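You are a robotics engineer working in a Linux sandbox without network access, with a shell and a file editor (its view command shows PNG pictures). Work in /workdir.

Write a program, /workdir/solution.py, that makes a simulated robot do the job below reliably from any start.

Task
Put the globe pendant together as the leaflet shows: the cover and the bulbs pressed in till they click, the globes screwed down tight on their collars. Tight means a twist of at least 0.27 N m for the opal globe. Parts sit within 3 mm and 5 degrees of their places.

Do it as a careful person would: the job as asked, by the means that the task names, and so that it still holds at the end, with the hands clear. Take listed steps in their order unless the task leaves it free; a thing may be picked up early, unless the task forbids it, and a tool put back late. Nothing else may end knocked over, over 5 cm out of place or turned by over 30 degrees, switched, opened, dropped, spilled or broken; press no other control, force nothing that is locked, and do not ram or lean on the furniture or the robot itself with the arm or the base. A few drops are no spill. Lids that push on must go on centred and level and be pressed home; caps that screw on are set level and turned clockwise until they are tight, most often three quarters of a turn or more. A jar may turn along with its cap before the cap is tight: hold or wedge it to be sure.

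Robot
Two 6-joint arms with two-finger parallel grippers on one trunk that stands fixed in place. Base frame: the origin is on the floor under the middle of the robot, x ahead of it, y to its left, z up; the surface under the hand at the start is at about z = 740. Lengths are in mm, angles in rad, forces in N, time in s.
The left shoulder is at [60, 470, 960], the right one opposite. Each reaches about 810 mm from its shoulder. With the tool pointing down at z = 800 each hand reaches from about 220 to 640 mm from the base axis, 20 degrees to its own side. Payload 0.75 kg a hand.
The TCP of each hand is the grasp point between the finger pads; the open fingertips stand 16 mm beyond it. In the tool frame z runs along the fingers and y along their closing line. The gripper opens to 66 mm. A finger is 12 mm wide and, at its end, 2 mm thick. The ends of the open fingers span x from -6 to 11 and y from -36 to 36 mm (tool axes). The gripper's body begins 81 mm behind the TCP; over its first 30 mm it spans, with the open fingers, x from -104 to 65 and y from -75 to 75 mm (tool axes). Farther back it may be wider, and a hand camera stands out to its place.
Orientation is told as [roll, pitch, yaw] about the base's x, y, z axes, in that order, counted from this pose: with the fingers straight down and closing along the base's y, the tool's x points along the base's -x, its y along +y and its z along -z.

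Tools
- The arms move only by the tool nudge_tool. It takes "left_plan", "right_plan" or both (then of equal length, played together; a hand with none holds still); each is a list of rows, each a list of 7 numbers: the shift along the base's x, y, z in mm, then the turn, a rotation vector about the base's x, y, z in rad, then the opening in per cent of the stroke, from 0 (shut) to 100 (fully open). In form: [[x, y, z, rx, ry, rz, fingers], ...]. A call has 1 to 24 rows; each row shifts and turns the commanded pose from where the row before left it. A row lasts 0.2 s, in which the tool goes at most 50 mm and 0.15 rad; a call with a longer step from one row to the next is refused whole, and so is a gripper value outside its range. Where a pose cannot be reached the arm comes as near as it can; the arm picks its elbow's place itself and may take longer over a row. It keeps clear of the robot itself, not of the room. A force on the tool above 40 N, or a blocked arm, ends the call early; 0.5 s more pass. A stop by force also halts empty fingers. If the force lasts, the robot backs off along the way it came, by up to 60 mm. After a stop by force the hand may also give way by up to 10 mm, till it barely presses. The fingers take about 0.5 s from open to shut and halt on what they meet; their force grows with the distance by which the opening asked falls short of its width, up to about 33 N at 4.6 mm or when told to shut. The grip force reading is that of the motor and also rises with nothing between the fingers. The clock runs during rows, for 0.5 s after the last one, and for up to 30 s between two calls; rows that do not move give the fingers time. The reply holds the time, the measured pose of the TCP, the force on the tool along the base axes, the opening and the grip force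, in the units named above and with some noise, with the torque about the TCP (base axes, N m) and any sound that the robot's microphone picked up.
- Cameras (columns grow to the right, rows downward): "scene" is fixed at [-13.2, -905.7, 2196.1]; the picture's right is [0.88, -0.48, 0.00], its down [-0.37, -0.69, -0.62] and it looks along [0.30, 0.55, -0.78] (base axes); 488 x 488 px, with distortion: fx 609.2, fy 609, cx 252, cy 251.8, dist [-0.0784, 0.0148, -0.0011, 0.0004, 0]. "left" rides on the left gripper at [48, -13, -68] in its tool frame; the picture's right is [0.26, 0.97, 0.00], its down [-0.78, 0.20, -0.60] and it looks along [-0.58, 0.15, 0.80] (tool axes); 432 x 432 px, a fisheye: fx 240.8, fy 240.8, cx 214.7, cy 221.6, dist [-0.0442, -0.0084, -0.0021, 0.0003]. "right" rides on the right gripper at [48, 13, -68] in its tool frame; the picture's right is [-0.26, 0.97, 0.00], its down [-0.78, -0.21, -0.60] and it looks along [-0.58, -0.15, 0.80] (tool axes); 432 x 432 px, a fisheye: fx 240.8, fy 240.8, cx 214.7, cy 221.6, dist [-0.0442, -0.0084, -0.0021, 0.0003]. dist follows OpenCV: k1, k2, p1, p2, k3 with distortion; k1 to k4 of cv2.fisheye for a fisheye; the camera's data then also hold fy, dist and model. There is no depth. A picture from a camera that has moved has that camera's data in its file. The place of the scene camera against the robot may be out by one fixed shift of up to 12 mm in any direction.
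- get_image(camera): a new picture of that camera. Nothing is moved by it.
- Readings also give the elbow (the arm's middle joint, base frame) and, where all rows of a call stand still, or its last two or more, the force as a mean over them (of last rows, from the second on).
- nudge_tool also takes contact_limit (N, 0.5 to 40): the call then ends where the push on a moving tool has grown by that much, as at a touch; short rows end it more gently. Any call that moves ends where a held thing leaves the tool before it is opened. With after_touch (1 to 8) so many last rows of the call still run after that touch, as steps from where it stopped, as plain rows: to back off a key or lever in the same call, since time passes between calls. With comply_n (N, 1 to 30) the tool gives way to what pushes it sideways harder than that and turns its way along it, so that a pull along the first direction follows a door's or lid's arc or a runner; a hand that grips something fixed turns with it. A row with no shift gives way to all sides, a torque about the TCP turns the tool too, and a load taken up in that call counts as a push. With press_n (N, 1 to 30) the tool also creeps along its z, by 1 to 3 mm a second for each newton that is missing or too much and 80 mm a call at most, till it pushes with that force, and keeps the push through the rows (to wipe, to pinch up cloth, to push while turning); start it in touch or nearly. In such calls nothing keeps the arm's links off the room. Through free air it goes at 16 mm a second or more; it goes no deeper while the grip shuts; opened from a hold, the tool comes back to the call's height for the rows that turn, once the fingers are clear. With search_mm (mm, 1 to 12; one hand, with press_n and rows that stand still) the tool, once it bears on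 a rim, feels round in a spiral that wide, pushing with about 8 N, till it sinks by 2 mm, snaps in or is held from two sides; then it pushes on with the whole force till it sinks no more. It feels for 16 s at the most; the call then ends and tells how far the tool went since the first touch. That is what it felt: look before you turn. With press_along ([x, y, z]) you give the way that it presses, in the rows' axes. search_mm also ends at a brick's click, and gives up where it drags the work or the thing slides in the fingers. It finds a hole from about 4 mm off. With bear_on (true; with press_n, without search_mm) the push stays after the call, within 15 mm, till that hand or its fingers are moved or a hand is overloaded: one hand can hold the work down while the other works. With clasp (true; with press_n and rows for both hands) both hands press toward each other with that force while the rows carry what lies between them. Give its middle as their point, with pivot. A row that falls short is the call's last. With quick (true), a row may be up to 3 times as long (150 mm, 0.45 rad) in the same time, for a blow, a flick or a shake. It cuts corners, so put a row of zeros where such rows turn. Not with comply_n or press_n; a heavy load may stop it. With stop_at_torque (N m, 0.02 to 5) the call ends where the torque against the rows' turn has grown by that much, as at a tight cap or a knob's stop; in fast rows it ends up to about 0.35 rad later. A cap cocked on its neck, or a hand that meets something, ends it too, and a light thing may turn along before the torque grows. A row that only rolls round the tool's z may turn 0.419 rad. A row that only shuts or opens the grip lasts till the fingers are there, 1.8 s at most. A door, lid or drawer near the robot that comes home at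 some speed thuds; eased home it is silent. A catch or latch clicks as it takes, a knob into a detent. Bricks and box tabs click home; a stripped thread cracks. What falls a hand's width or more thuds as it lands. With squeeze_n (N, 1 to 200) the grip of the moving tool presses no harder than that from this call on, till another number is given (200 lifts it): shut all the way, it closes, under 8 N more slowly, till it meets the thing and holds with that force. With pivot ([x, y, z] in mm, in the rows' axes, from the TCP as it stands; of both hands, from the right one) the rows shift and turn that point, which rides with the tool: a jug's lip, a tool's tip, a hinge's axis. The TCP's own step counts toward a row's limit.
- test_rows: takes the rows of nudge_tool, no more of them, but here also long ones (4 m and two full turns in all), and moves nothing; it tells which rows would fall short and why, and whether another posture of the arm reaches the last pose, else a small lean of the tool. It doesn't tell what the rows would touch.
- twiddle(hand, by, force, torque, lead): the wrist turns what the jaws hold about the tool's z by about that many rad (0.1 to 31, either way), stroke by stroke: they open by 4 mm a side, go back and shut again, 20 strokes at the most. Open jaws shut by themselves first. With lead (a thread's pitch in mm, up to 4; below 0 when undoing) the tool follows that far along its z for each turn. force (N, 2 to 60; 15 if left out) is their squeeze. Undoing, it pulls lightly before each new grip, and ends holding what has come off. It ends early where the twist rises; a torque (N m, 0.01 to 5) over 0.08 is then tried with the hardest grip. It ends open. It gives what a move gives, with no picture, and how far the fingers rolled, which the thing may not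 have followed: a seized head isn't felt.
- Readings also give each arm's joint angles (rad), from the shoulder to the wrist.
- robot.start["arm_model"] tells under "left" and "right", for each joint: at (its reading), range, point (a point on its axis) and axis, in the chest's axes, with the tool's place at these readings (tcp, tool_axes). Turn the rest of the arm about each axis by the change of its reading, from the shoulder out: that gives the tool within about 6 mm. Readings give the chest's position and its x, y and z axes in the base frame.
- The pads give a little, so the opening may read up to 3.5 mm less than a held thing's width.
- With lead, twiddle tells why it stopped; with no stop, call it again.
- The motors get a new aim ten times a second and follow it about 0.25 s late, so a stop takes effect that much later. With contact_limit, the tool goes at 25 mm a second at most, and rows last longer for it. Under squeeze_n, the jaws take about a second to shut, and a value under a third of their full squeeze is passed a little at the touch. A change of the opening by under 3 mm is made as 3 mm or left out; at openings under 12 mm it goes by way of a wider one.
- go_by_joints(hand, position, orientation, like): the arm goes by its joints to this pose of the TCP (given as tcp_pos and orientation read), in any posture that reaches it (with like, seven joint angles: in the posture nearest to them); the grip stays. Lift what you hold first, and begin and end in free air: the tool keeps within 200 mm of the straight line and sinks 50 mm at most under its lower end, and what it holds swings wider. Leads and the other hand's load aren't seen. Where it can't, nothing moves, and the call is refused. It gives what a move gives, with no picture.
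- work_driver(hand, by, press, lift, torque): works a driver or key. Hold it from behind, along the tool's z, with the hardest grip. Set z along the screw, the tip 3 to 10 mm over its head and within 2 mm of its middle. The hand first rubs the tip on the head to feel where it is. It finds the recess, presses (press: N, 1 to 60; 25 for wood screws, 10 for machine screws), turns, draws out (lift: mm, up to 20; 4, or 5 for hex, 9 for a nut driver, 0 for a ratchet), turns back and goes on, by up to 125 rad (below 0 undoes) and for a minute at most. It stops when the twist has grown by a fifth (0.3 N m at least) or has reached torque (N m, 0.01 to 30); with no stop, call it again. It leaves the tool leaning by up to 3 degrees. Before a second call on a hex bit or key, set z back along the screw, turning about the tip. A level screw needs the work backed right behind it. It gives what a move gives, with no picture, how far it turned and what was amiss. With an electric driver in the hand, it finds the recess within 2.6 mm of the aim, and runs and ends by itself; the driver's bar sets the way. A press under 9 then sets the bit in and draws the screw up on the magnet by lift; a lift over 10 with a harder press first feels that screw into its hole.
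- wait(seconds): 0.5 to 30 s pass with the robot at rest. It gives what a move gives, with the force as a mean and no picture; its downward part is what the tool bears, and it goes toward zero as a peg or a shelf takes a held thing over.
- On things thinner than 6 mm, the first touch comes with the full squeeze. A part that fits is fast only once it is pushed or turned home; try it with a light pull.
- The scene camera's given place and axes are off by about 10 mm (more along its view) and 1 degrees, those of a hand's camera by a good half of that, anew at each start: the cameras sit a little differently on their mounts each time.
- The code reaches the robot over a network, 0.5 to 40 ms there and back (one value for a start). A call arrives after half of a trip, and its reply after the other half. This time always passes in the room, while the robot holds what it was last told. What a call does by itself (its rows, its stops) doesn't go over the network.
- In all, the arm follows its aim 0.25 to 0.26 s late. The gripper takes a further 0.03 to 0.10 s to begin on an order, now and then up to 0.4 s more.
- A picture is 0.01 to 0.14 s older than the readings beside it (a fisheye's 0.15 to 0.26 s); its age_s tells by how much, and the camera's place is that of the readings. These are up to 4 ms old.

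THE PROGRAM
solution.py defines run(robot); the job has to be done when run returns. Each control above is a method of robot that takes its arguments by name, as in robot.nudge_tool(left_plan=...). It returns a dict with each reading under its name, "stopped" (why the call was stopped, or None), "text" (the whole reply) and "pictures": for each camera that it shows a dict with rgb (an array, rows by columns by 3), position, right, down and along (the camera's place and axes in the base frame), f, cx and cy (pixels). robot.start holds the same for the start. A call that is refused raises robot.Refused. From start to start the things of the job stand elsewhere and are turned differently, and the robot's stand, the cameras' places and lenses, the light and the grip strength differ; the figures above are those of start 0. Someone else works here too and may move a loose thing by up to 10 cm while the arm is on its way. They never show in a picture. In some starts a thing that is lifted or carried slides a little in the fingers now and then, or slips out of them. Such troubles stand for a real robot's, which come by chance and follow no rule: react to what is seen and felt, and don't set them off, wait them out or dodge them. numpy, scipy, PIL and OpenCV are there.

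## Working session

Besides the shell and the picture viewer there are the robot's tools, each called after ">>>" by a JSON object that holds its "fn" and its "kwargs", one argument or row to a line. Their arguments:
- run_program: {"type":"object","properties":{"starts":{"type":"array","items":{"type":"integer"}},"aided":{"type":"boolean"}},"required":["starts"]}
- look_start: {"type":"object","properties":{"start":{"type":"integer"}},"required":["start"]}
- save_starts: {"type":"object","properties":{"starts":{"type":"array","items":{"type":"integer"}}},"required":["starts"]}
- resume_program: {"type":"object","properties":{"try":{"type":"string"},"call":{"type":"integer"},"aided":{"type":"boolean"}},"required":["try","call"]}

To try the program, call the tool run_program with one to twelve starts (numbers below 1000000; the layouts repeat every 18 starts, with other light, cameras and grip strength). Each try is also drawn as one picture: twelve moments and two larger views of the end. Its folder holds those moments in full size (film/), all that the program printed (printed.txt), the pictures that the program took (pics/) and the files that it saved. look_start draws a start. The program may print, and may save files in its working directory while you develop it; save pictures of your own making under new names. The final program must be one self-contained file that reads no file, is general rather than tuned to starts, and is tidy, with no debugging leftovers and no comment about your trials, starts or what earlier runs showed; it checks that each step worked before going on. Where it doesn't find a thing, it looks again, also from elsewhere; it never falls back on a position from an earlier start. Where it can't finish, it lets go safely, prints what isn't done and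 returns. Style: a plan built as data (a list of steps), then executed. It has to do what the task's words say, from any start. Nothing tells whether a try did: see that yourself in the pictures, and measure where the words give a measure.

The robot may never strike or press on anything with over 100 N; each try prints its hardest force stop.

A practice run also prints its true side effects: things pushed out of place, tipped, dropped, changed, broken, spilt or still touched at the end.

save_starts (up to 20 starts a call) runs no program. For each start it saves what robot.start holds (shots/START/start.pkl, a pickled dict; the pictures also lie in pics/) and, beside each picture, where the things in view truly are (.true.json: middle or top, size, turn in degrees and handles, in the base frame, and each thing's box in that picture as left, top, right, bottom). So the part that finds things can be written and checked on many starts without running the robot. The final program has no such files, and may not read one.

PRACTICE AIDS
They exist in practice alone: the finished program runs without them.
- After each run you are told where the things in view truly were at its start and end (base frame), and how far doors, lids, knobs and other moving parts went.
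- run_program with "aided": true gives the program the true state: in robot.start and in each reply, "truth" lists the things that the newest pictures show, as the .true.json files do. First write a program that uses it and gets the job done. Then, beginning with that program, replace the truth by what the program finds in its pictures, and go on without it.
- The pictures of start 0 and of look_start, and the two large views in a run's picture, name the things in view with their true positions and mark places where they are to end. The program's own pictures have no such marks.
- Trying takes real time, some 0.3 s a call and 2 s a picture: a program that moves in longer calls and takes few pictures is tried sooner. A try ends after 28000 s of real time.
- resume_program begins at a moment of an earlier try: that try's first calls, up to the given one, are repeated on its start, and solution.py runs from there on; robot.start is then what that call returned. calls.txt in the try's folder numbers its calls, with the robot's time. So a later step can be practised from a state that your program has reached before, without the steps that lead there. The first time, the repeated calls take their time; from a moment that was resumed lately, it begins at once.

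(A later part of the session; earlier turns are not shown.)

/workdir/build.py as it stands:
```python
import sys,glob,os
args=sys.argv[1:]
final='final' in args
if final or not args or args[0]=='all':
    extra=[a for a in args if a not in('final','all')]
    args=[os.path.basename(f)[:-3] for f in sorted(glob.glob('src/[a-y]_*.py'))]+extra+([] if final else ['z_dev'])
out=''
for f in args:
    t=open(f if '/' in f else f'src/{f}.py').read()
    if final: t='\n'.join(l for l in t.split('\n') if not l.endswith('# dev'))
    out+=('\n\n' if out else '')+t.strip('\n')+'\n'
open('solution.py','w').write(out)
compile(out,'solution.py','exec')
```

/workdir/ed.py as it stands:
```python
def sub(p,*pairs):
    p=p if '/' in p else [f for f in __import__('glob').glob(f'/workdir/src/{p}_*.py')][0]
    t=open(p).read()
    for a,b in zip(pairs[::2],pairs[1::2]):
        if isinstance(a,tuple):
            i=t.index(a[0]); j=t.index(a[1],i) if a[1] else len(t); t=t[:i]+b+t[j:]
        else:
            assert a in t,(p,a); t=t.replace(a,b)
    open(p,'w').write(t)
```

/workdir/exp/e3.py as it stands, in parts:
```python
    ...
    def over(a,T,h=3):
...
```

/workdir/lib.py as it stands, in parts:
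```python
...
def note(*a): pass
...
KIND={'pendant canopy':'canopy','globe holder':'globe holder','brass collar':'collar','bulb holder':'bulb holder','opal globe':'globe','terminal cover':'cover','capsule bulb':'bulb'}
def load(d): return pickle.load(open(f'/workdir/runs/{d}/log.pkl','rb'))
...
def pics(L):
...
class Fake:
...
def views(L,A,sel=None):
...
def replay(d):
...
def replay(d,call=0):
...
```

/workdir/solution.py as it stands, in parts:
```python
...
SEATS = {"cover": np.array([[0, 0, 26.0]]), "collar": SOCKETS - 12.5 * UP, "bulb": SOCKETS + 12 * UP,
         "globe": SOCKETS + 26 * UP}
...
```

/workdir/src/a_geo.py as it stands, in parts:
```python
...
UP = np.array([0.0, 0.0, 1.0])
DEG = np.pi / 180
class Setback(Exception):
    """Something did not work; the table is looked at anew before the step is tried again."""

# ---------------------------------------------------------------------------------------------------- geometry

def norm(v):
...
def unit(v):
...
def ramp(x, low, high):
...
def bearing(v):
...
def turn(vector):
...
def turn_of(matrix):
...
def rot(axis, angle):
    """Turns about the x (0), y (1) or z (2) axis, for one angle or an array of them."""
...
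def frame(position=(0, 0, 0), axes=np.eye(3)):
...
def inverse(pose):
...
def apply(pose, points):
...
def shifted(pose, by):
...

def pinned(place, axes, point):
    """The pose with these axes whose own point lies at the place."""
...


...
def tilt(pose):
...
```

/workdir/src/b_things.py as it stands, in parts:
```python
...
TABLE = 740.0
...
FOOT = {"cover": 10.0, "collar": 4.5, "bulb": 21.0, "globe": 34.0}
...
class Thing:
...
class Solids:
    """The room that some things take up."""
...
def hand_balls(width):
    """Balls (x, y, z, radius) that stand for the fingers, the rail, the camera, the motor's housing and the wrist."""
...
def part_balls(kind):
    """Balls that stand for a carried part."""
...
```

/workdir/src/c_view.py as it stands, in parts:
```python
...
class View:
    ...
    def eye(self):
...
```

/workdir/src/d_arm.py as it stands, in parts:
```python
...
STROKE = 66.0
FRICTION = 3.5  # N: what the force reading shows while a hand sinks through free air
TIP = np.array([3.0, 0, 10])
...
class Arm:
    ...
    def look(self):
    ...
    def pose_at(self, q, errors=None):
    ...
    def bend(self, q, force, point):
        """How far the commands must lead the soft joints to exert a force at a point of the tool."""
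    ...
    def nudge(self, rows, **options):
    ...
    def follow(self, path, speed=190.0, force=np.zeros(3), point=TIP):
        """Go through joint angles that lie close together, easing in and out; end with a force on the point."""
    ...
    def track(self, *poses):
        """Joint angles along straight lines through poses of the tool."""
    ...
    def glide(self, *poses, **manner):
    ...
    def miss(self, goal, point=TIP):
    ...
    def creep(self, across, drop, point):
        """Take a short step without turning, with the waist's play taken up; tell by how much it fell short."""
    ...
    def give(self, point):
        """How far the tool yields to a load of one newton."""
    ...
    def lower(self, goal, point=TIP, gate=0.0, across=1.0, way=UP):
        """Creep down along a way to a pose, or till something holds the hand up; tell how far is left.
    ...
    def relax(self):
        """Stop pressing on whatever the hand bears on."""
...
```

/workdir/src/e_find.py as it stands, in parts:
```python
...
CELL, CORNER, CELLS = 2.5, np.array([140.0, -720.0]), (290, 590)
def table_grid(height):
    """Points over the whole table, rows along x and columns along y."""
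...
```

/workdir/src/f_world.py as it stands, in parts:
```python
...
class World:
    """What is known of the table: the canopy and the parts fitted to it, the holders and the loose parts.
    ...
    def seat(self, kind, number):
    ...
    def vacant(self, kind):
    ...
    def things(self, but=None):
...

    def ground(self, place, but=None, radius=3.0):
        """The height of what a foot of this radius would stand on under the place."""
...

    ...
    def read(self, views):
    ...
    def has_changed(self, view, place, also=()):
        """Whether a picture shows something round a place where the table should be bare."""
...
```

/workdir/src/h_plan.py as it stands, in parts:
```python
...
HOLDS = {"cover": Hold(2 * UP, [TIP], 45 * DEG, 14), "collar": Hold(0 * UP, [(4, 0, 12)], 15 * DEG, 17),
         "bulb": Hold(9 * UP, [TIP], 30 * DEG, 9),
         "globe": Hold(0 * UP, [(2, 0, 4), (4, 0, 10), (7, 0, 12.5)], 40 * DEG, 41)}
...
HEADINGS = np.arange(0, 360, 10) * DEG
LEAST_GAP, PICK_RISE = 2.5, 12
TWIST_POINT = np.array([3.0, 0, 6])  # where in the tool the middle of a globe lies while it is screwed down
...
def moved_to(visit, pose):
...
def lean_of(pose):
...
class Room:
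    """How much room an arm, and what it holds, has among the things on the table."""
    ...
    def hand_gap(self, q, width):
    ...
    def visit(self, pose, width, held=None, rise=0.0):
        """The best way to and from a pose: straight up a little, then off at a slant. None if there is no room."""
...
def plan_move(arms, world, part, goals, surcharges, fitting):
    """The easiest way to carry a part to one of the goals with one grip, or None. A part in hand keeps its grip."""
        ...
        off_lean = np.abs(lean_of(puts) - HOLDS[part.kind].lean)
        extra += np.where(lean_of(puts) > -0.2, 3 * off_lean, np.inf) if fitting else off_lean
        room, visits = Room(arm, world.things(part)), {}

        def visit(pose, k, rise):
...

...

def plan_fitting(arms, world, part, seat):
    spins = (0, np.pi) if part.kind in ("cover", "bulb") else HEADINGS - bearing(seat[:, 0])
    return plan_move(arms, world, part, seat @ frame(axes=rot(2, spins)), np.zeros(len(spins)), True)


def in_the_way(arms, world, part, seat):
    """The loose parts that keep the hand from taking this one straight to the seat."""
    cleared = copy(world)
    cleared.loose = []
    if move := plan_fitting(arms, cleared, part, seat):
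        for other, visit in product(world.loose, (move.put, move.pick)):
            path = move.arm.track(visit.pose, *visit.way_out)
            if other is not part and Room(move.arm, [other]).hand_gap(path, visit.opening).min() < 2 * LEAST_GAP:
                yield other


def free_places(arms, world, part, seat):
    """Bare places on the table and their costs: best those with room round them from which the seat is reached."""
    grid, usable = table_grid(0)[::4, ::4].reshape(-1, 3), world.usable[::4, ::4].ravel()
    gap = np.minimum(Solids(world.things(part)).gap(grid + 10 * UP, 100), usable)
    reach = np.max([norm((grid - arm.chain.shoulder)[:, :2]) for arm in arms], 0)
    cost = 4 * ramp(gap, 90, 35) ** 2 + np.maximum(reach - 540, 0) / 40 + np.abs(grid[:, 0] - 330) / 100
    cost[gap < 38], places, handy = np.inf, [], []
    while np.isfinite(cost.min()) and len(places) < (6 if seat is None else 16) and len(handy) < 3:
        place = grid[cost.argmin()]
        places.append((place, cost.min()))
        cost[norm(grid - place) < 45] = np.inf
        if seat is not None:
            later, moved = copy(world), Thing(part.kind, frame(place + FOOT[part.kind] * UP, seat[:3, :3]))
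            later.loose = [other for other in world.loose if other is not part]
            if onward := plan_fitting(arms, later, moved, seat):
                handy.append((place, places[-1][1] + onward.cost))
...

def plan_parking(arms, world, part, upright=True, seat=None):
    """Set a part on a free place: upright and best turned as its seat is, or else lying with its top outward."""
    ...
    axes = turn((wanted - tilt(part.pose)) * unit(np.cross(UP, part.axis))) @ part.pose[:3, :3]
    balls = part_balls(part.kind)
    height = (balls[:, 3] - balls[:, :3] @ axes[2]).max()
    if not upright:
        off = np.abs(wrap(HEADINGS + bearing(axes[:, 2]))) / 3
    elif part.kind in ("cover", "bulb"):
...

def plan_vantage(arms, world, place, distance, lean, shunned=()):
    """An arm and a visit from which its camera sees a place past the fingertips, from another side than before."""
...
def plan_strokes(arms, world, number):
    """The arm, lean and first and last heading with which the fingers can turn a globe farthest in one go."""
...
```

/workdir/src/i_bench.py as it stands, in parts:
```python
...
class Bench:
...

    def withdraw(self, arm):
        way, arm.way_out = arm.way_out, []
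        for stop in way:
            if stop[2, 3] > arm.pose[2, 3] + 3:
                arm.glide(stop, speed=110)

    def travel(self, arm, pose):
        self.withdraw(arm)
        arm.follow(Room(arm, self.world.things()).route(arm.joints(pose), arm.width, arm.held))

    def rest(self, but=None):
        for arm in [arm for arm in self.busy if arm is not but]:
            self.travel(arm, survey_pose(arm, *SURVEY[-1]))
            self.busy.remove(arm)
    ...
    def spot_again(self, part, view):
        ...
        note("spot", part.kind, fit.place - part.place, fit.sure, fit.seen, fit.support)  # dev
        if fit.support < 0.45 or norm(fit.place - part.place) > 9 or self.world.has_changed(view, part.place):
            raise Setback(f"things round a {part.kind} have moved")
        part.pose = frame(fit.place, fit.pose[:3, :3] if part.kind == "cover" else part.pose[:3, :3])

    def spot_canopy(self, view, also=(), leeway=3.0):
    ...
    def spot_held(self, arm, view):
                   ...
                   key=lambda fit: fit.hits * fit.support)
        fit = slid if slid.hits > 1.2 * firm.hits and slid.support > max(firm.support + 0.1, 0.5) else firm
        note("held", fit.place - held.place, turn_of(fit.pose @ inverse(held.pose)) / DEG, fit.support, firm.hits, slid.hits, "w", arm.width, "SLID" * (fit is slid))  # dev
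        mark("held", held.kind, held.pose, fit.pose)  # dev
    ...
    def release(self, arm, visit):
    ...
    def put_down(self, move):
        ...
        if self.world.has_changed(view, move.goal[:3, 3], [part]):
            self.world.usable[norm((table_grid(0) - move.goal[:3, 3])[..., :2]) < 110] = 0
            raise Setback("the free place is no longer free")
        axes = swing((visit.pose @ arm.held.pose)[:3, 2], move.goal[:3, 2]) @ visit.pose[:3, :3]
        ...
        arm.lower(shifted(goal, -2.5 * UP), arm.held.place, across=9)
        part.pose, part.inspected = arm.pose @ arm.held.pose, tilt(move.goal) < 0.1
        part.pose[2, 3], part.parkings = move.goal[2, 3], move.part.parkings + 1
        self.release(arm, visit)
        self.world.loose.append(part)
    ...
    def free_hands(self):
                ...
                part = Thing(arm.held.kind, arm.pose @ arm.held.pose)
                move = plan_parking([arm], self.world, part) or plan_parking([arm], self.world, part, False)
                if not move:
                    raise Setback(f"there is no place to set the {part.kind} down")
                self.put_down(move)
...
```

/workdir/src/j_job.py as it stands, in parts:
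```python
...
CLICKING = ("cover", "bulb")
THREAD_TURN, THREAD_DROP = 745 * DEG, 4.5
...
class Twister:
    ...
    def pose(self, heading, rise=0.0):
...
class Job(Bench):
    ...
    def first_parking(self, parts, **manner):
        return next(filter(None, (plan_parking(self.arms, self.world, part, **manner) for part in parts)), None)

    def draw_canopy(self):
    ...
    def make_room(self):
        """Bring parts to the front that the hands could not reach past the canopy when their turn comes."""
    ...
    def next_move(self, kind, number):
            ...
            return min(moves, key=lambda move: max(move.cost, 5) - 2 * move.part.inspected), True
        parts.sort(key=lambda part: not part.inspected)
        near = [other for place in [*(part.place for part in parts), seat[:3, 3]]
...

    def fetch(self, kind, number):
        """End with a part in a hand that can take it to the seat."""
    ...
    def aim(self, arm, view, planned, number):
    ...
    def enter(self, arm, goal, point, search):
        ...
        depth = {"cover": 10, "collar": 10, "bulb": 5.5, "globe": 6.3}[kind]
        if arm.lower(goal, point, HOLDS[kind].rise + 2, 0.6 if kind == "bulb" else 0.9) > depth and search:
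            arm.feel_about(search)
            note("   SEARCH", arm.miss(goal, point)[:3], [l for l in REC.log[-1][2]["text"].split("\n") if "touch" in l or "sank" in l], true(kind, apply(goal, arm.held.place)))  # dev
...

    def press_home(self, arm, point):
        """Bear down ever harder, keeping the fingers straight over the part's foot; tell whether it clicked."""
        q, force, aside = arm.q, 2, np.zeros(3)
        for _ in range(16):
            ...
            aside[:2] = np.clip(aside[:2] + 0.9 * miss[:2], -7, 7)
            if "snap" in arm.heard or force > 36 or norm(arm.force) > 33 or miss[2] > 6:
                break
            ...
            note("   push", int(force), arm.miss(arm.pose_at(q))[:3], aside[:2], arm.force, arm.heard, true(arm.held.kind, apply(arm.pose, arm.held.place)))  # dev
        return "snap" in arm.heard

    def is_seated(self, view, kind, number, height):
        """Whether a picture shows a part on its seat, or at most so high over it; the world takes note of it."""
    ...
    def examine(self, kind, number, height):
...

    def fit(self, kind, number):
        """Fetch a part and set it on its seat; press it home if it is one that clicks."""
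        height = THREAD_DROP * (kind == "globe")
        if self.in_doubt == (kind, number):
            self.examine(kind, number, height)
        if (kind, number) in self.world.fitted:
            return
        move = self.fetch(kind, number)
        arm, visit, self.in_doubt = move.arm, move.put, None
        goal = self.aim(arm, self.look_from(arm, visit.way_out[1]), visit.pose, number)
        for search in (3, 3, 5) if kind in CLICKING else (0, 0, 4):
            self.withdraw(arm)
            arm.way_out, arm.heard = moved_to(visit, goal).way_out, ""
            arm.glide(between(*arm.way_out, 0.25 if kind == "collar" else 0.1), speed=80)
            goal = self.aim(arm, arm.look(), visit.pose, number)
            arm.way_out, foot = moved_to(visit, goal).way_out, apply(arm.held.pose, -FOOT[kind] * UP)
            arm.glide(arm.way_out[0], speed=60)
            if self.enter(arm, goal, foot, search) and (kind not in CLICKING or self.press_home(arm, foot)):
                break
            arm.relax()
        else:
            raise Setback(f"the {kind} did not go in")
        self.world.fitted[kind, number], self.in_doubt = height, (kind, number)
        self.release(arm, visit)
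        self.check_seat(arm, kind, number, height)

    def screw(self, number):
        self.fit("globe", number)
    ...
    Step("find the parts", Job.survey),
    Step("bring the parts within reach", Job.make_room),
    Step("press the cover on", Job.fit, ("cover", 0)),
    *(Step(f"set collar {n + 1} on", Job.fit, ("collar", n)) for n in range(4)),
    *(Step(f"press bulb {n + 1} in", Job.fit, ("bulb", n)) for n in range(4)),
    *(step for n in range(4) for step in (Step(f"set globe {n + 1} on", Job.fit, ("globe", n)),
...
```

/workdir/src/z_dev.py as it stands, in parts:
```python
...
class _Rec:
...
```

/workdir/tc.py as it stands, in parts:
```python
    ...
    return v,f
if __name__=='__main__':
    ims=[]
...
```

```bash
cd /workdir && rm -rf src_bak3 && cp -r src src_bak3 && cat > /tmp/e.py <<'EOF'
import sys; sys.path.insert(0,'/workdir')
from ed import sub
sub('d',
'''        self.force, self.moment = np.array(reply[self.hand + "_force"]), np.array(reply[self.hand + "_moment"])
''','''        self.force, self.moment = np.array(reply[self.hand + "_force"]), np.array(reply[self.hand + "_moment"])
        self.heard += str(reply.get("heard") or "")
        if reply.get("heard"): note("HEARD", reply["heard"])  # dev
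''',
('    def nudge(self','    def follow('),'''    def nudge(self, steps, **options):
        """Take steps from the commanded pose, in as many rows and calls as they need."""
        counts = [int(max(norm(step[:3]) / 49, norm(step[3:]) / 0.147)) + 1 for step in steps]
        rows = [[*np.divide(step, count), 100 * self.opening / STROKE]
                for step, count in zip(steps, counts) for _ in range(count)]
        for part in np.array_split(rows, -(-len(rows) // 24)):
            reply = self.call("nudge_tool", **{self.hand + "_plan": part.tolist()}, **options)
            self.read(reply)
            if reply["stopped"] or options:
                self.lag, self.strain = np.zeros(6), np.zeros(6)
            if reply["stopped"] and not options:
                raise Setback(f"the {self.hand} arm was {reply['stopped']}")

''',
('        rows = [[*(b - a)[:3, 3], *turn_of(b @ inverse(a))] for a, b in zip(poses, poses[1:])]','        self.strain = strain + (path'),
'''        self.nudge([change(a, b) for a, b in zip(poses, poses[1:])])
''',
'''[(np.r_[(b - a)[:3, 3], turn_of(b @ inverse(a))] / 3).tolist()] * 3''','''[change(a, b) / 3] * 3''',
'''        self.lag, self.strain = np.zeros(6), self.bend(self.q, -8 * UP, TIP)
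''','',
'''    def grip(self''','''    def lift_off(self):
        """Rise till what is held is just clear of its ground, so that no strain is left to fling it over."""
        start = self.pose
        for _ in range(10):
            if self.miss(start)[2] > -0.3:
                self.creep((0, 0), -max(0.5 * (self.force[2] + FRICTION) * self.give(TIP), 1.5), TIP)

    def grip(self''')
sub('a','''def varied(pose, change):
    """A pose shifted by the first three numbers and turned about its own origin by the last three."""
    return frame(pose[:3, 3] + change[:3], turn(change[3:6]) @ pose[:3, :3])


def between(a, b, share):
    return varied(a, share * np.r_[(b - a)[:3, 3], turn_of(b @ inverse(a))])
''','''def change(a, b):
    """The shift, and the turn about its own origin, that take one pose into another."""
    return np.r_[(b - a)[:3, 3], turn_of(b @ inverse(a))]


def varied(pose, by):
    return frame(pose[:3, 3] + by[:3], turn(by[3:6]) @ pose[:3, :3])


def between(a, b, share):
    return varied(a, share * change(a, b))
''')
sub('c','leash, change = ','leash, moved = ','change[6]','moved[6]','leash * change)','leash * moved)','change, miss = change + step','moved, miss = moved + step','varied(guess, change)','varied(guess, moved)')
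sub('e','''    mount = inverse(best.pose) @ nominal
    arm.errors[9:] = np.r_[(mount - nominal)[:3, 3], turn_of(mount @ inverse(nominal))]
''','''    arm.errors[9:] = change(nominal, inverse(best.pose) @ nominal)
''')
EOF
python3 /tmp/e.py; python3 - <<'EOF'
from lib import *
# force readings after first withdraw step while holding; messages
import collections
for d in ['019_start0','019_start1','019_start2','019_start5','019_start12']:
    L=load(d); F=[]
    for i,(n,kw,r,_) in enumerate(L):
        if n=='nudge_tool' and 'clock' in r:
            h='left' if 'left_plan' in kw else 'right'; p=np.array(kw[h+'_plan'])
            if p[-1,6]==0 and p[:,2].sum()>18: F.append((r[h+'_force'][2],i))
            if r['stopped'] and 'search_mm' not in kw: print(d,i,r['stopped'][:200])
    print(d,len(F),sorted(F)[:6])
EOF
```

```text
019_start0 59 [(-7.3, 120), (-6.3, 1103), (-6.2, 1204), (-6.2, 1549), (-6.0, 159), (-6.0, 387)]
019_start1 100 [(-8.3, 168), (-6.6, 1797), (-6.1, 169), (-6.0, 771), (-6.0, 1269), (-5.9, 1497)]
019_start2 387 stopped in row 4 (right hand): the force on the tool passed its limit at 40 N (the readings are from after the stop); the commanded pose is now the measured one
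019_start2 388 stopped in row 16 (right hand): the held thing left the tool; the commanded pose is now the measured one
019_start2 42 [(-15.5, 386), (-8.9, 385), (-6.0, 115), (-5.6, 774), (-5.5, 629), (-5.4, 211)]
019_start5 32 [(-5.7, 444), (-5.5, 352), (-5.5, 443), (-5.4, 269), (-5.4, 474), (-5.4, 653)]
019_start12 595 stopped in row 4 (right hand): the force on the tool passed its limit at 40 N (the readings are from after the stop); the commanded pose is now the measured one
019_start12 601 stopped in row 17 (right hand): the held thing left the tool; the commanded pose is now the measured one
019_start12 33 [(-16.2, 594), (-10.9, 593), (-7.0, 248), (-6.8, 367), (-5.4, 408), (-5.3, 81)]Traceback (most recent call last):
  File "/tmp/e.py", line 37, in <module>
    sub('a','''def varied(pose, change):
    ~~~^^^^^^^^^^^^^^^^^^^^^^^^^^^^^^^^^
        """A pose shifted by the first three numbers and turned about its own origin by the last three."""
        ^^^^^^^^^^^^^^^^^^^^^^^^^^^^^^^^^^^^^^^^^^^^^^^^^^^^^^^^^^^^^^^^^^^^^^^^^^^^^^^^^^^^^^^^^^^^^^^^^^
    ...<15 lines>...
        return varied(a, share * change(a, b))
        ^^^^^^^^^^^^^^^^^^^^^^^^^^^^^^^^^^^^^^
    ''')
    ^^^^
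  File "/workdir/ed.py", line 8, in sub
    assert a in t,(p,a); t=t.replace(a,b)
           ^^^^^^
AssertionError: ('/workdir/src/a_geo.py', 'def varied(pose, change):\n    """A pose shifted by the first three numbers and turned about its own origin by the last three."""\n    return frame(pose[:3, 3] + change[:3], turn(change[3:6]) @ pose[:3, :3])\n\n\ndef between(a, b, share):\n    return varied(a, share * np.r_[(b - a)[:3, 3], turn_of(b @ inverse(a))])\n')
```

```bash
cd /workdir && cat > /tmp/e.py <<'EOF'
import sys; sys.path.insert(0,'/workdir')
from ed import sub
sub('a',('def varied(pose, change):','def pinned'),'''def change(a, b):
    """The shift, and the turn about its own origin, that take one pose into another."""
    return np.r_[(b - a)[:3, 3], turn_of(b @ inverse(a))]


def varied(pose, by):
    return frame(pose[:3, 3] + by[:3], turn(by[3:6]) @ pose[:3, :3])


''','share * np.r_[(b - a)[:3, 3], turn_of(b @ inverse(a))])','share * change(a, b))')
sub('c','leash, change = ','leash, moved = ','change[6]','moved[6]','leash * change)','leash * moved)','change, miss = change + step','moved, miss = moved + step','varied(guess, change)','varied(guess, moved)')
sub('e','''    mount = inverse(best.pose) @ nominal
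    arm.errors[9:] = np.r_[(mount - nominal)[:3, 3], turn_of(mount @ inverse(nominal))]
''','''    arm.errors[9:] = change(nominal, inverse(best.pose) @ nominal)
''')
sub('h',
'''        extra += np.where(lean_of(puts) > -0.2, 3 * off_lean, np.inf) if fitting else off_lean
''','''        lowest, highest, weight = (-12 * DEG, 66 * DEG, 3) if fitting else (-66 * DEG, 76 * DEG, 1)
        extra += np.where((lean_of(puts) > lowest) & (lean_of(puts) < highest), weight * off_lean, np.inf)
''',
('def plan_fitting','def plan_parking'),'''def plan_fitting(arms, world, part, seat):
    """Take a part straight to a seat. A globe has to have stood on its neck before, which sets it level."""
    if part.kind == "globe" and tilt(part.pose) > 15 * DEG:
        return None
    spins = (0, np.pi) if part.kind in ("cover", "bulb") else HEADINGS - bearing(seat[:, 0])
    return plan_move(arms, world, part, seat @ frame(axes=rot(2, spins)), np.zeros(len(spins)), True)


def free_places(arms, world, part, seat):
    """Bare places on the table with room round them, and their costs; with a seat, those from which it is reached."""
    grid, usable = table_grid(0)[::4, ::4].reshape(-1, 3), world.usable[::4, ::4].ravel()
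    gap = np.minimum(Solids(world.things(part)).gap(grid + 10 * UP, 100), usable)
    reach = np.max([norm((grid - arm.chain.shoulder)[:, :2]) for arm in arms], 0)
    cost = 4 * ramp(gap, 90, 35) ** 2 + np.maximum(reach - 540, 0) / 40 + np.abs(grid[:, 0] - 330) / 100
    cost[gap < 38], places = np.inf, []
    for _ in range(16):
        place, surcharge = grid[cost.argmin()], cost.min()
        if np.isinf(surcharge) or len(places) == (6 if seat is None else 4):
            break
        cost[norm(grid - place) < 45] = np.inf
        if seat is None:
            places.append((place, surcharge))
            continue
        moved = Thing(part.kind, frame(place + FOOT[part.kind] * UP, seat[:3, :3]))
        if unhindered := plan_fitting(arms, world.without(world.loose), moved, seat):
            onward = plan_fitting(arms, world.without([part]), moved, seat)
            places.append((place, surcharge + (onward.cost if onward else unhindered.cost + 12)))
    return places


''',
'def plan_vantage','''def plan_clearing(arms, world, move):
    """Take a loose part out of the way of a move that was planned without regard to them."""
    paths = [(move.arm.track(visit.pose, *visit.way_out), visit.opening) for visit in (move.put, move.pick)]
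    swept = np.vstack([apply(pose, hand_balls(round(opening))[:, :3])
                       for path, opening in paths for pose in move.arm.pose_at(path)])
    world = world.reserving(swept[swept[:, 2] < TABLE + 100], 20)
    for other, (path, opening) in product(world.loose, paths):
        if other is not move.part and Room(move.arm, [other]).hand_gap(path, opening).min() < 2 * LEAST_GAP:
            if other.parkings < 4 and (clearing := plan_parking(arms, world, other)):
                return clearing
    return None


def plan_vantage''')
sub('f','''    def ground(self''','''    def without(self, parts):
        other = copy(self)
        other.loose = [part for part in self.loose if part not in parts]
        return other

    def reserving(self, places, radius):
        """This world with the table round some places kept free."""
        other, free = copy(self), np.ones(CELLS, np.uint8)
        free[tuple(np.clip(np.int32((np.array(places)[:, :2] - CORNER) / CELL), 0, np.subtract(CELLS, 1)).T)] = 0
        other.usable = np.minimum(self.usable, CELL * cv2.distanceTransform(free, cv2.DIST_L2, 5) - radius)
        return other

    def ground(self''')
sub('i',
('    def withdraw','    def travel'),'''    def withdraw(self, arm):
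        passed = []
        for stop in arm.way_out:
            if stop[2, 3] > arm.pose[2, 3] + 3:
                passed.append(arm.pose)
                arm.glide(stop, speed=110)
                if arm.held and arm.force[2] < -3 * FRICTION:
                    kind, arm.held = arm.held.kind, None
                    arm.glide(*passed[::-1], speed=50)
                    raise Setback(f"the {kind} does not come off")
        arm.way_out = []

''',
'''        if fit.support < 0.45 or norm(fit.place - part.place) > 9 or self.world.has_changed(view, part.place):
            raise Setback(f"things round a {part.kind} have moved")
        part.pose = frame(fit.place, fit.pose[:3, :3] if part.kind == "cover" else part.pose[:3, :3])
''','''        gone = fit.support < 0.45 or norm(fit.place - part.place) > 9
        if gone and fit.seen > 0.2 or self.world.has_changed(view, part.place):
            raise Setback(f"things round a {part.kind} have moved")
        if not gone:
            part.pose = frame(fit.place, fit.pose[:3, :3] if part.kind == "cover" else part.pose[:3, :3])
''',
'''        fit = slid if slid.hits > 1.2 * firm.hits and slid.support > max(firm.support + 0.1, 0.5) else firm
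''','''        shift, twist = norm(change(firm.pose, slid.pose).reshape(2, 3))
        clearer = slid.hits - shift - 0.7 * twist / DEG > 1.15 * firm.hits
        fit = slid if clearer and slid.support > max(firm.support + 0.1, 0.5) else firm
''',
'''            self.world.usable[norm((table_grid(0) - move.goal[:3, 3])[..., :2]) < 110] = 0
''','''            self.world.usable = self.world.reserving([move.goal[:3, 3]], 75).usable
''',
'''        part.pose, part.inspected = arm.pose @ arm.held.pose, tilt(move.goal) < 0.1
        part.pose[2, 3], part.parkings = move.goal[2, 3], move.part.parkings + 1
''','''        if part.kind == "bulb":
            arm.lift_off()
        part.pose, part.parkings = arm.pose @ arm.held.pose, move.part.parkings + 1
        part.pose[2, 3], part.inspected = move.goal[2, 3], max(tilt(move.goal), tilt(move.part.pose)) < 0.1
''',
'''                move = plan_parking([arm], self.world, part) or plan_parking([arm], self.world, part, False)
                if not move:
''','''                moves = (plan_parking([arm], self.world, part, slant) for slant in (0, LYING[part.kind], None))
                if not (move := first_of(moves)):
''')
sub('h',('def plan_parking','    balls = part_balls(part.kind)\n    height'),'''def plan_parking(arms, world, part, slant=0.0, seat=None):
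    """Set a part on a free place: upright and best turned as its seat is, or at a slant with its top outward."""
    axes = turn((slant - tilt(part.pose)) * unit(np.cross(UP, part.axis))) @ part.pose[:3, :3]
''','    if not upright:\n','    if slant:\n')
sub('i','for slant in (0, LYING[part.kind], None))','for slant in (0, LYING, 0.5, 1.0, 2.0, 2.6))')
sub('h','LEAST_GAP, PICK_RISE = 2.5, 12','LEAST_GAP, PICK_RISE, LYING = 2.5, 12, 87 * DEG')
sub('a','''# ---------------------------------------------------------------------------------------------------- geometry
''','''def first_of(candidates):
    return next(filter(None, candidates), None)


# ---------------------------------------------------------------------------------------------------- geometry
''')
sub('j',
'''        return next(filter(None, (plan_parking(self.arms, self.world, part, **manner) for part in parts)), None)
''','''        return first_of(plan_parking(self.arms, self.world, part, **manner) for part in parts)
''',
('        parts.sort(key=lambda part: not part.inspected)','    def fetch'),'''        return first_of(self.detours(sorted(parts, key=lambda part: not part.inspected), seat)), False

    def detours(self, parts, seat):
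        """Moves that may help one of the parts to the seat, the likeliest first; None for each that cannot be made."""
        arms, world, cleared = self.arms, self.world, self.world.without(self.world.loose)
        fresh = [part for part in parts if not part.parkings or tilt(part.pose) > 0.2]
        for part in parts:
            if part not in fresh and (move := plan_fitting(arms, cleared, part, seat)):
                yield plan_clearing(arms, world, move)
        yield self.first_parking(fresh, seat=seat)
        yield self.first_parking([part for part in parts if 0 < part.parkings < 4], seat=seat)
        yield self.first_parking(fresh)
        for part in parts:
            if move := plan_fitting(arms, cleared, part, seat) or plan_parking(arms, cleared, part, seat=seat):
                yield plan_clearing(arms, world, move)
        yield self.first_parking([part for part in parts if tilt(part.pose) > 0.5], slant=LYING)
        for place in [*(part.place for part in parts), seat[:3, 3]]:
            for other in sorted(world.loose, key=lambda other: norm(other.place - place)):
                if 0 < norm(other.place - place) < 130 and other.parkings < 2:
                    yield plan_parking(arms, world.reserving([place], 100), other)

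''',
'force > 36 or norm(arm.force) > 33','force > 34 or norm(arm.force) > 31',
('    def press_home','        q, force, aside'),'''    def press_home(self, arm, point):
        """Bear down ever harder till the part clicks, keeping the fingers straight over its foot."""
''',
'''        return "snap" in arm.heard

''','''
    def insert(self, arm, visit, number):
        """Bring the held part onto its seat, and press it home if it is one that clicks."""
        kind = arm.held.kind
        goal = self.aim(arm, self.look_from(arm, visit.way_out[1]), visit.pose, number)
        for search in (3, 3, 5) if kind in CLICKING else (0, 0, 4):
            self.withdraw(arm)
            arm.way_out = moved_to(visit, goal).way_out
            arm.glide(between(*arm.way_out, 0.25 if kind == "collar" else 0.1), speed=80)
            goal = self.aim(arm, arm.look(), visit.pose, number)
            arm.way_out, foot = moved_to(visit, goal).way_out, apply(arm.held.pose, -FOOT[kind] * UP)
            arm.glide(arm.way_out[0], speed=60)
            entered = self.enter(arm, goal, foot, search)
            if entered and kind in CLICKING:
                self.press_home(arm, foot)
            arm.relax()
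            if "snap" in arm.heard if kind in CLICKING else entered:
                return
            arm.held.sure = 0.0
        raise Setback(f"the {kind} did not go in")

''',
'''        if arm.lower(goal, point, HOLDS[kind].rise + 2, 0.6 if kind == "bulb" else 0.9) > depth and search:
''','''        if depth < arm.lower(goal, point, HOLDS[kind].rise + 2, 0.6 if kind == "bulb" else 0.9) < 22 and search:
''',
('    def fit(self','    def screw'),'''    def fit(self, kind, number):
        """Fetch a part and set it on its seat, unless it is there already."""
        height = THREAD_DROP * (kind == "globe")
        if kind == "globe":
            self.fit("bulb", number)
        if self.in_doubt == (kind, number):
            self.examine(kind, number, height)
        if (kind, number) in self.world.fitted:
            return
        move = self.fetch(kind, number)
        arm, arm.heard, self.in_doubt = move.arm, "", None
        try:
            self.insert(arm, move.put, number)
        except Setback:
            if "snap" not in arm.heard or "pop" in arm.heard:
                raise
        finally:
            if "pop" in arm.heard:
                self.world.fitted.pop(("bulb", number), None)
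        if "pop" in arm.heard:
            raise Setback("a part that had clicked has come out")
        self.world.fitted[kind, number], self.in_doubt = height, (kind, number)
        self.release(arm, move.put)
        self.check_seat(arm, kind, number, height)

''',
'''    Step("bring the parts within reach", Job.make_room),
    Step("press the cover on", Job.fit, ("cover", 0)),
''','''    Step("press the cover on", Job.fit, ("cover", 0)),
    Step("bring the other parts within reach", Job.make_room),
''')
EOF
python3 /tmp/e.py; cat > tp.py <<'EOF'
from lib import *
TT=pickle.load(open('truth.pkl','rb')); st=pickle.load(open('shots/0/start.pkl','rb'))
def tw(s):
    W=World(); rng=np.random.default_rng(s)
    for t in TT[s%18]:
        k=KIND.get(t['name']); p=np.array(t['centre']); R=rot(2,t['yaw']*DEG)
        if not k: continue
        if k in('collar','globe'): R=np.eye(3)
        if t['tilt']>3: R=rot(2,rng.uniform(0,7))@rot(0,t['tilt']*DEG)@rot(2,rng.uniform(0,7))
        if k=='globe': p=p+2*R[:,2]
        if k=='collar': p[2]+=.5
        if k in FOOT: W.loose.append(Thing(k,frame(p,R)))
        elif k=='canopy': W.canopy=Thing(k,frame([*p[:2],740],rot(2,np.pi)@R))
        else: W.holders.append(Thing(k,frame([*p[:2],740],R)))
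    if s>=18:
        by=np.r_[rng.normal(0,4,2),0]
        for t in W.things(): t.pose=shifted(t.pose,by)
        for _ in range(50):
            p=W.loose[rng.integers(len(W.loose))]; b=part_balls(p.kind); c=apply(p.pose,b[:,:3]); d=rot(2,rng.uniform(0,7))[0]*rng.uniform(40,100)
            if (c[:,2]-b[:,3]).min()<743 and (Solids(W.things(p)).gap(c+d)-b[:,3]).min()>8 and 200<(p.place+d)[0]<640 and abs((p.place+d)[1])<560: p.pose=shifted(p.pose,d); break
    g=table_grid(0); W.usable=np.minimum(g[...,0]-170,600-abs(g[...,1])); return W
def d(m): return f'{m.arm.hand[0]}{lean_of(m.pick.pose)/DEG:.0f}/{m.cost:.0f}'
class Sim(Job):
    o=''
    def inspect(s,p): p.inspected=True
    def pick(s,m): s.world.loose.remove(m.part)
    def put_down(s,m): s.world.loose.append(Thing(m.part.kind,m.goal,parkings=m.part.parkings+1)); s.o+=f' [{m.part.kind[:3]} {d(m)}]'+(str(m.goal[:2,3]) if os.environ.get('V') else '')
    def look_from(s,a,p):
        c=s.world.canopy; piv=max(apply(c.pose,[[156,0,0],[-156,0,0]]),key=lambda p:-a.side*p[1]); c.pose=frame(piv,rot(2,a.side*28/216))@frame(-piv)@c.pose; s.o+=' PULL'; raise StopIteration
    def draw_canopy(s):
        try: Job.draw_canopy(s)
        except StopIteration: pass
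def sim(J):
    W=J.world
    try:
        for k in FOOT:
            if k==os.environ.get('R','collar'): J.make_room()
            J.o+=f' |'
            for n in W.vacant(k):
                m=J.fetch(k,n); J.o+=' '+d(m) if m.cost>7.5 or os.environ.get('V') else '.'; W.fitted[k,n]=0
                if k=='globe':
                    p=plan_strokes(J.arms,W,n); J.o+=f'({(p[2]-p[3])/DEG:.0f})' if p else '(NONE)'
    except Setback as e: J.o+=' FAIL '+str(e)
if __name__=='__main__':
 for s in map(int,sys.argv[1:]):
    J=Sim(Fake(st)); W=J.world=tw(s); t0=time.time(); J.o=f'{s}:'; sim(J)
    print(J.o,'t%.0f'%(time.time()-t0),flush=True)
EOF
cat par.sh; sh par.sh tp.py "0 1 2 3 4 5 6 7 8" "9 10 11 12 13 14 15 16 17"
```

```text
export OMP_NUM_THREADS=1 OPENBLAS_NUM_THREADS=1
python3 $1 ${2:-0 1 2 3 4} > o1 2>&1 & python3 $1 ${3:-5 6 7 8} > o2 2>&1; wait; cat o1 o2
0: | [cov r45/14] l50/8 PULL PULL |.... |. [bul l50/6]... |.(280).(280) [glo l-20/3].(152) [glo l-35/3].(152) t19
1: | [cov l10/2] [bul l25/5] [glo l-10/6] [bul l20/2] PULL [cov l5/7]. PULL [glo l55/12] |.... |.... |.(280).(280).(136).(136) t11
2: | [cov r-0/10]. |.... |... [bul r-0/2]. |.(152).(160).(96).(136) t8
3: |. |.... |.. [bul r30/2].. |.(280).(120).(280).(104) t7
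4: | [cov r-0/9]. |... [glo l15/1]. |.... |.(152).(144) [glo l15/2].(128).(80) t17
5: |. [col l-0/1] [bul l15/3] PULL PULL |... [glo l10/2]. |.... |.(280).(280).(280) [glo r-25/3].(136) t25
6: | [cov r-0/8]. |.... |.... |.(160).(112) [glo l20/2].(120) [glo l-25/2] [glo l-30/4].(72) t25
7: | [cov r30/20] [bul l25/3] [glo l10/3]. [col l40/6] |.... |.... |.(280).(280).(168).(128) t10
8: |. |.. [bul r15/0]. [bul r5/2]. |... [bul r-0/1]. |.(280).(280).(120).(160) t45
9: | [glo l10/1] PULL [col l-0/3] PULL [cov l35/12]. |.... |. [bul r5/4]... |.(152).(280).(160).(280) t20
10: | [cov r30/11]. [col r5/1] [glo l-40/6] [glo l10/3] PULL PULL |.... |.... |.(280).(280).(280).(136) t14
11: | [cov l-0/7]. |.... |... [bul r-0/2]. |.(96).(280).(104).(176) t10
12: | [cov r-5/8]. |... [glo l-0/3]. |.... |.(280).(112).(120).(96) t14
13: | [cov r-0/6]. [col r15/0] PULL PULL |... [glo l-0/1]. |. [bul r25/4].. FAIL no bulb was found t10
14: |. |.... |.... |.(160).(80) [glo l15/2].(136).(72) t11
15: | [cov r-0/7]. |.... |.... |.(160).(80) [glo l40/4].(136) [glo l15/4].(72) t14
16: | [glo l35/2] [col l15/2] PULL PULL [cov r45/12]. |.... |.... |.(280).(280).(192).(280) t18
17: |. |.... |.... | [glo l15/2].(280).(192).(192).(120) t11
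```

```bash
cd /workdir && sed -i "s|/{m.cost:.0f}'|/{m.pick.cost:.0f},{m.put.cost:.0f}'|" tp.py && python3 -c "
from tp import *
print([(t['name'][-6:],t['centre']) for t in TT[13]])
TH,b=pickle.load(open('runs/008_start13/world.pkl','rb')); print([(t[0],t[1][:3,3]) for t in TH if t[0]=='bulb'])"; V=1 sh par.sh tp.py "0 1 7" "9 10 16" | cut -c1-420
```

```text
[('canopy', [528.0, 39.0, 803.0]), ('collar', [400.0, -66.0, 744.0]), ('collar', [628.0, 57.0, 744.0]), ('collar', [343.0, 280.0, 744.0]), ('collar', [299.0, -179.0, 744.0]), (' cover', [254.0, -85.0, 750.0]), ('e bulb', [620.0, -131.0, 761.0]), (' globe', [620.0, 452.0, 772.0]), ('e bulb', [544.0, -276.0, 761.0]), (' globe', [365.0, 430.0, 772.0]), ('e bulb', [380.0, -332.0, 761.0]), (' globe', [354.0, 282.0, 781.0]), (' globe', [618.0, 326.0, 772.0]), ('holder', [495.0, 360.0, 752.0]), ('holder', [490.0, -270.0, 750.0])]
0: | [cov r45/4,1][250.  70.] l50/4,3 PULL PULL | r15/0,0 l15/1,0 r15/0,0 l35/1,0 | r25/1,0 [bul l50/1,1][280. -20.] l25/0,0 r30/1,0 r45/1,0 | r35/0,1(280) l25/0,0(280) [glo l-20/1,1][330.   0.] l40/1,0(152) [glo l-35/0,1][330.   0.] l30/1,0(152) t19
1: | [cov l10/0,0][290. -20.] [bul l25/0,0][450.   0.] [glo l-10/1,1][330. 150.] [bul l20/0,0][390.   0.] PULL [cov l5/0,0][320. -40.] r50/1,3 PULL [glo l55/6,1][300.  10.] | r15/1,0 l15/1,0 r15/0,0 l40/2,0 | r25/1,0 l25/0,0 r30/1,0 r40/1,1 | r25/0,0(280) l25/1,0(280) r35/0,0(136) l25/0,0(136) t11
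7: | [cov r30/0,1][280. -80.] [bul l25/0,1][240.  50.] [glo l10/0,0][320.  80.] r50/1,3 [col l40/3,1][340. -30.] | r15/0,0 l15/1,0 r15/1,0 l20/0,0 | r25/1,0 l25/1,0 r30/1,0 r30/1,0 | r25/0,0(280) l40/1,1(280) l45/1,1(168) l35/1,0(128) t10
9: | [glo l10/0,0][310.   0.] PULL [col l-0/0,0][240. -70.] PULL [cov l35/1,1][350. 100.] l50/3,4 | r15/1,0 l35/1,1 l15/0,0 l15/1,0 | r30/1,0 [bul r5/0,0][240. -70.] l20/0,0 r30/1,0 r55/1,3 | l35/1,0(152) l20/0,0(280) l35/1,0(160) l25/0,0(280) t20
10: | [cov r30/2,1][350. -30.] r50/3,3 [col r5/0,0][260.  40.] [glo l-40/2,1][330. -10.] [glo l10/0,0][340.  90.] PULL PULL | r10/0,0 l30/0,0 r35/0,0 l15/0,0 | r20/1,0 r40/1,0 r30/1,0 r-35/1,1 | r15/0,0(280) l25/1,0(280) r25/0,0(280) l35/1,0(136) t14
16: | [glo l35/0,1][250. -40.] [col l15/0,0][340. -30.] PULL PULL [cov r45/2,1][340. 120.] l50/1,3 | r5/0,0 l15/1,0 r15/0,0 l10/0,0 | r20/1,0 r50/1,2 r15/0,0 r30/0,0 | r20/0,0(280) l20/0,0(280) l35/1,0(192) l30/1,0(280) t18Traceback (most recent call last):
  File "<string>", line 4, in <module>
    TH,b=pickle.load(open('runs/008_start13/world.pkl','rb')); print([(t[0],t[1][:3,3]) for t in TH if t[0]=='bulb'])
                     ~~~~^^^^^^^^^^^^^^^^^^^^^^^^^^^^^^^^^^^
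FileNotFoundError: [Errno 2] No such file or directory: 'runs/008_start13/world.pkl'
```

```bash
cd /workdir && python3 - <<'EOF'
from lib import *
for run,c in (('019_start0',1765),('019_start12',273)):
    L,E,A,W=replay(run,c)
    idx=[i for i,*_ in pics(L) if i<=c][-20:]
    V=views(L,A,idx)
    if c==1765: W.fitted={(k,n):0 for k in FOOT for n in range(len(SEATS[k]))}
    t=time.time(); W.read(V); print(run,idx[0],idx[-1],[(t.kind,t.place,round(t.sure,2)) for t in [W.canopy,*W.holders,*W.loose]],time.time()-t)
EOF
python3 build.py all; python3 -m pyflakes solution.py 2>&1 | head
```

```text
019_start0 1706 1764 [('canopy', array([475.1,   7.6, 740. ]), np.float64(0.68)), ('globe holder', array([532.7, 348.3, 740. ]), np.float64(0.84)), ('bulb holder', array([ 537.7, -318.4,  740. ]), np.float64(0.85))] 10.412498950958252
019_start12 123 272 [('canopy', array([568.7,  -3.5, 740. ]), np.float64(0.49)), ('globe holder', array([ 580.7, -113.6,  740. ]), np.float64(0.36)), ('bulb holder', array([ 489.1, -316.4,  740. ]), np.float64(0.88)), ('globe', array([420.9,  -2.7, 774. ]), np.float64(0.73)), ('globe', array([315.2,  98.4, 782.2]), np.float64(0.59)), ('collar', array([416.7, 143.2, 744.5]), np.float64(0.55)), ('collar', array([300.5, 305.5, 741.1]), np.float64(0.54)), ('collar', array([ 381. , -155.1,  744.5]), np.float64(0.5))] 14.755953550338745
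python3.13: No module named pyflakes
```

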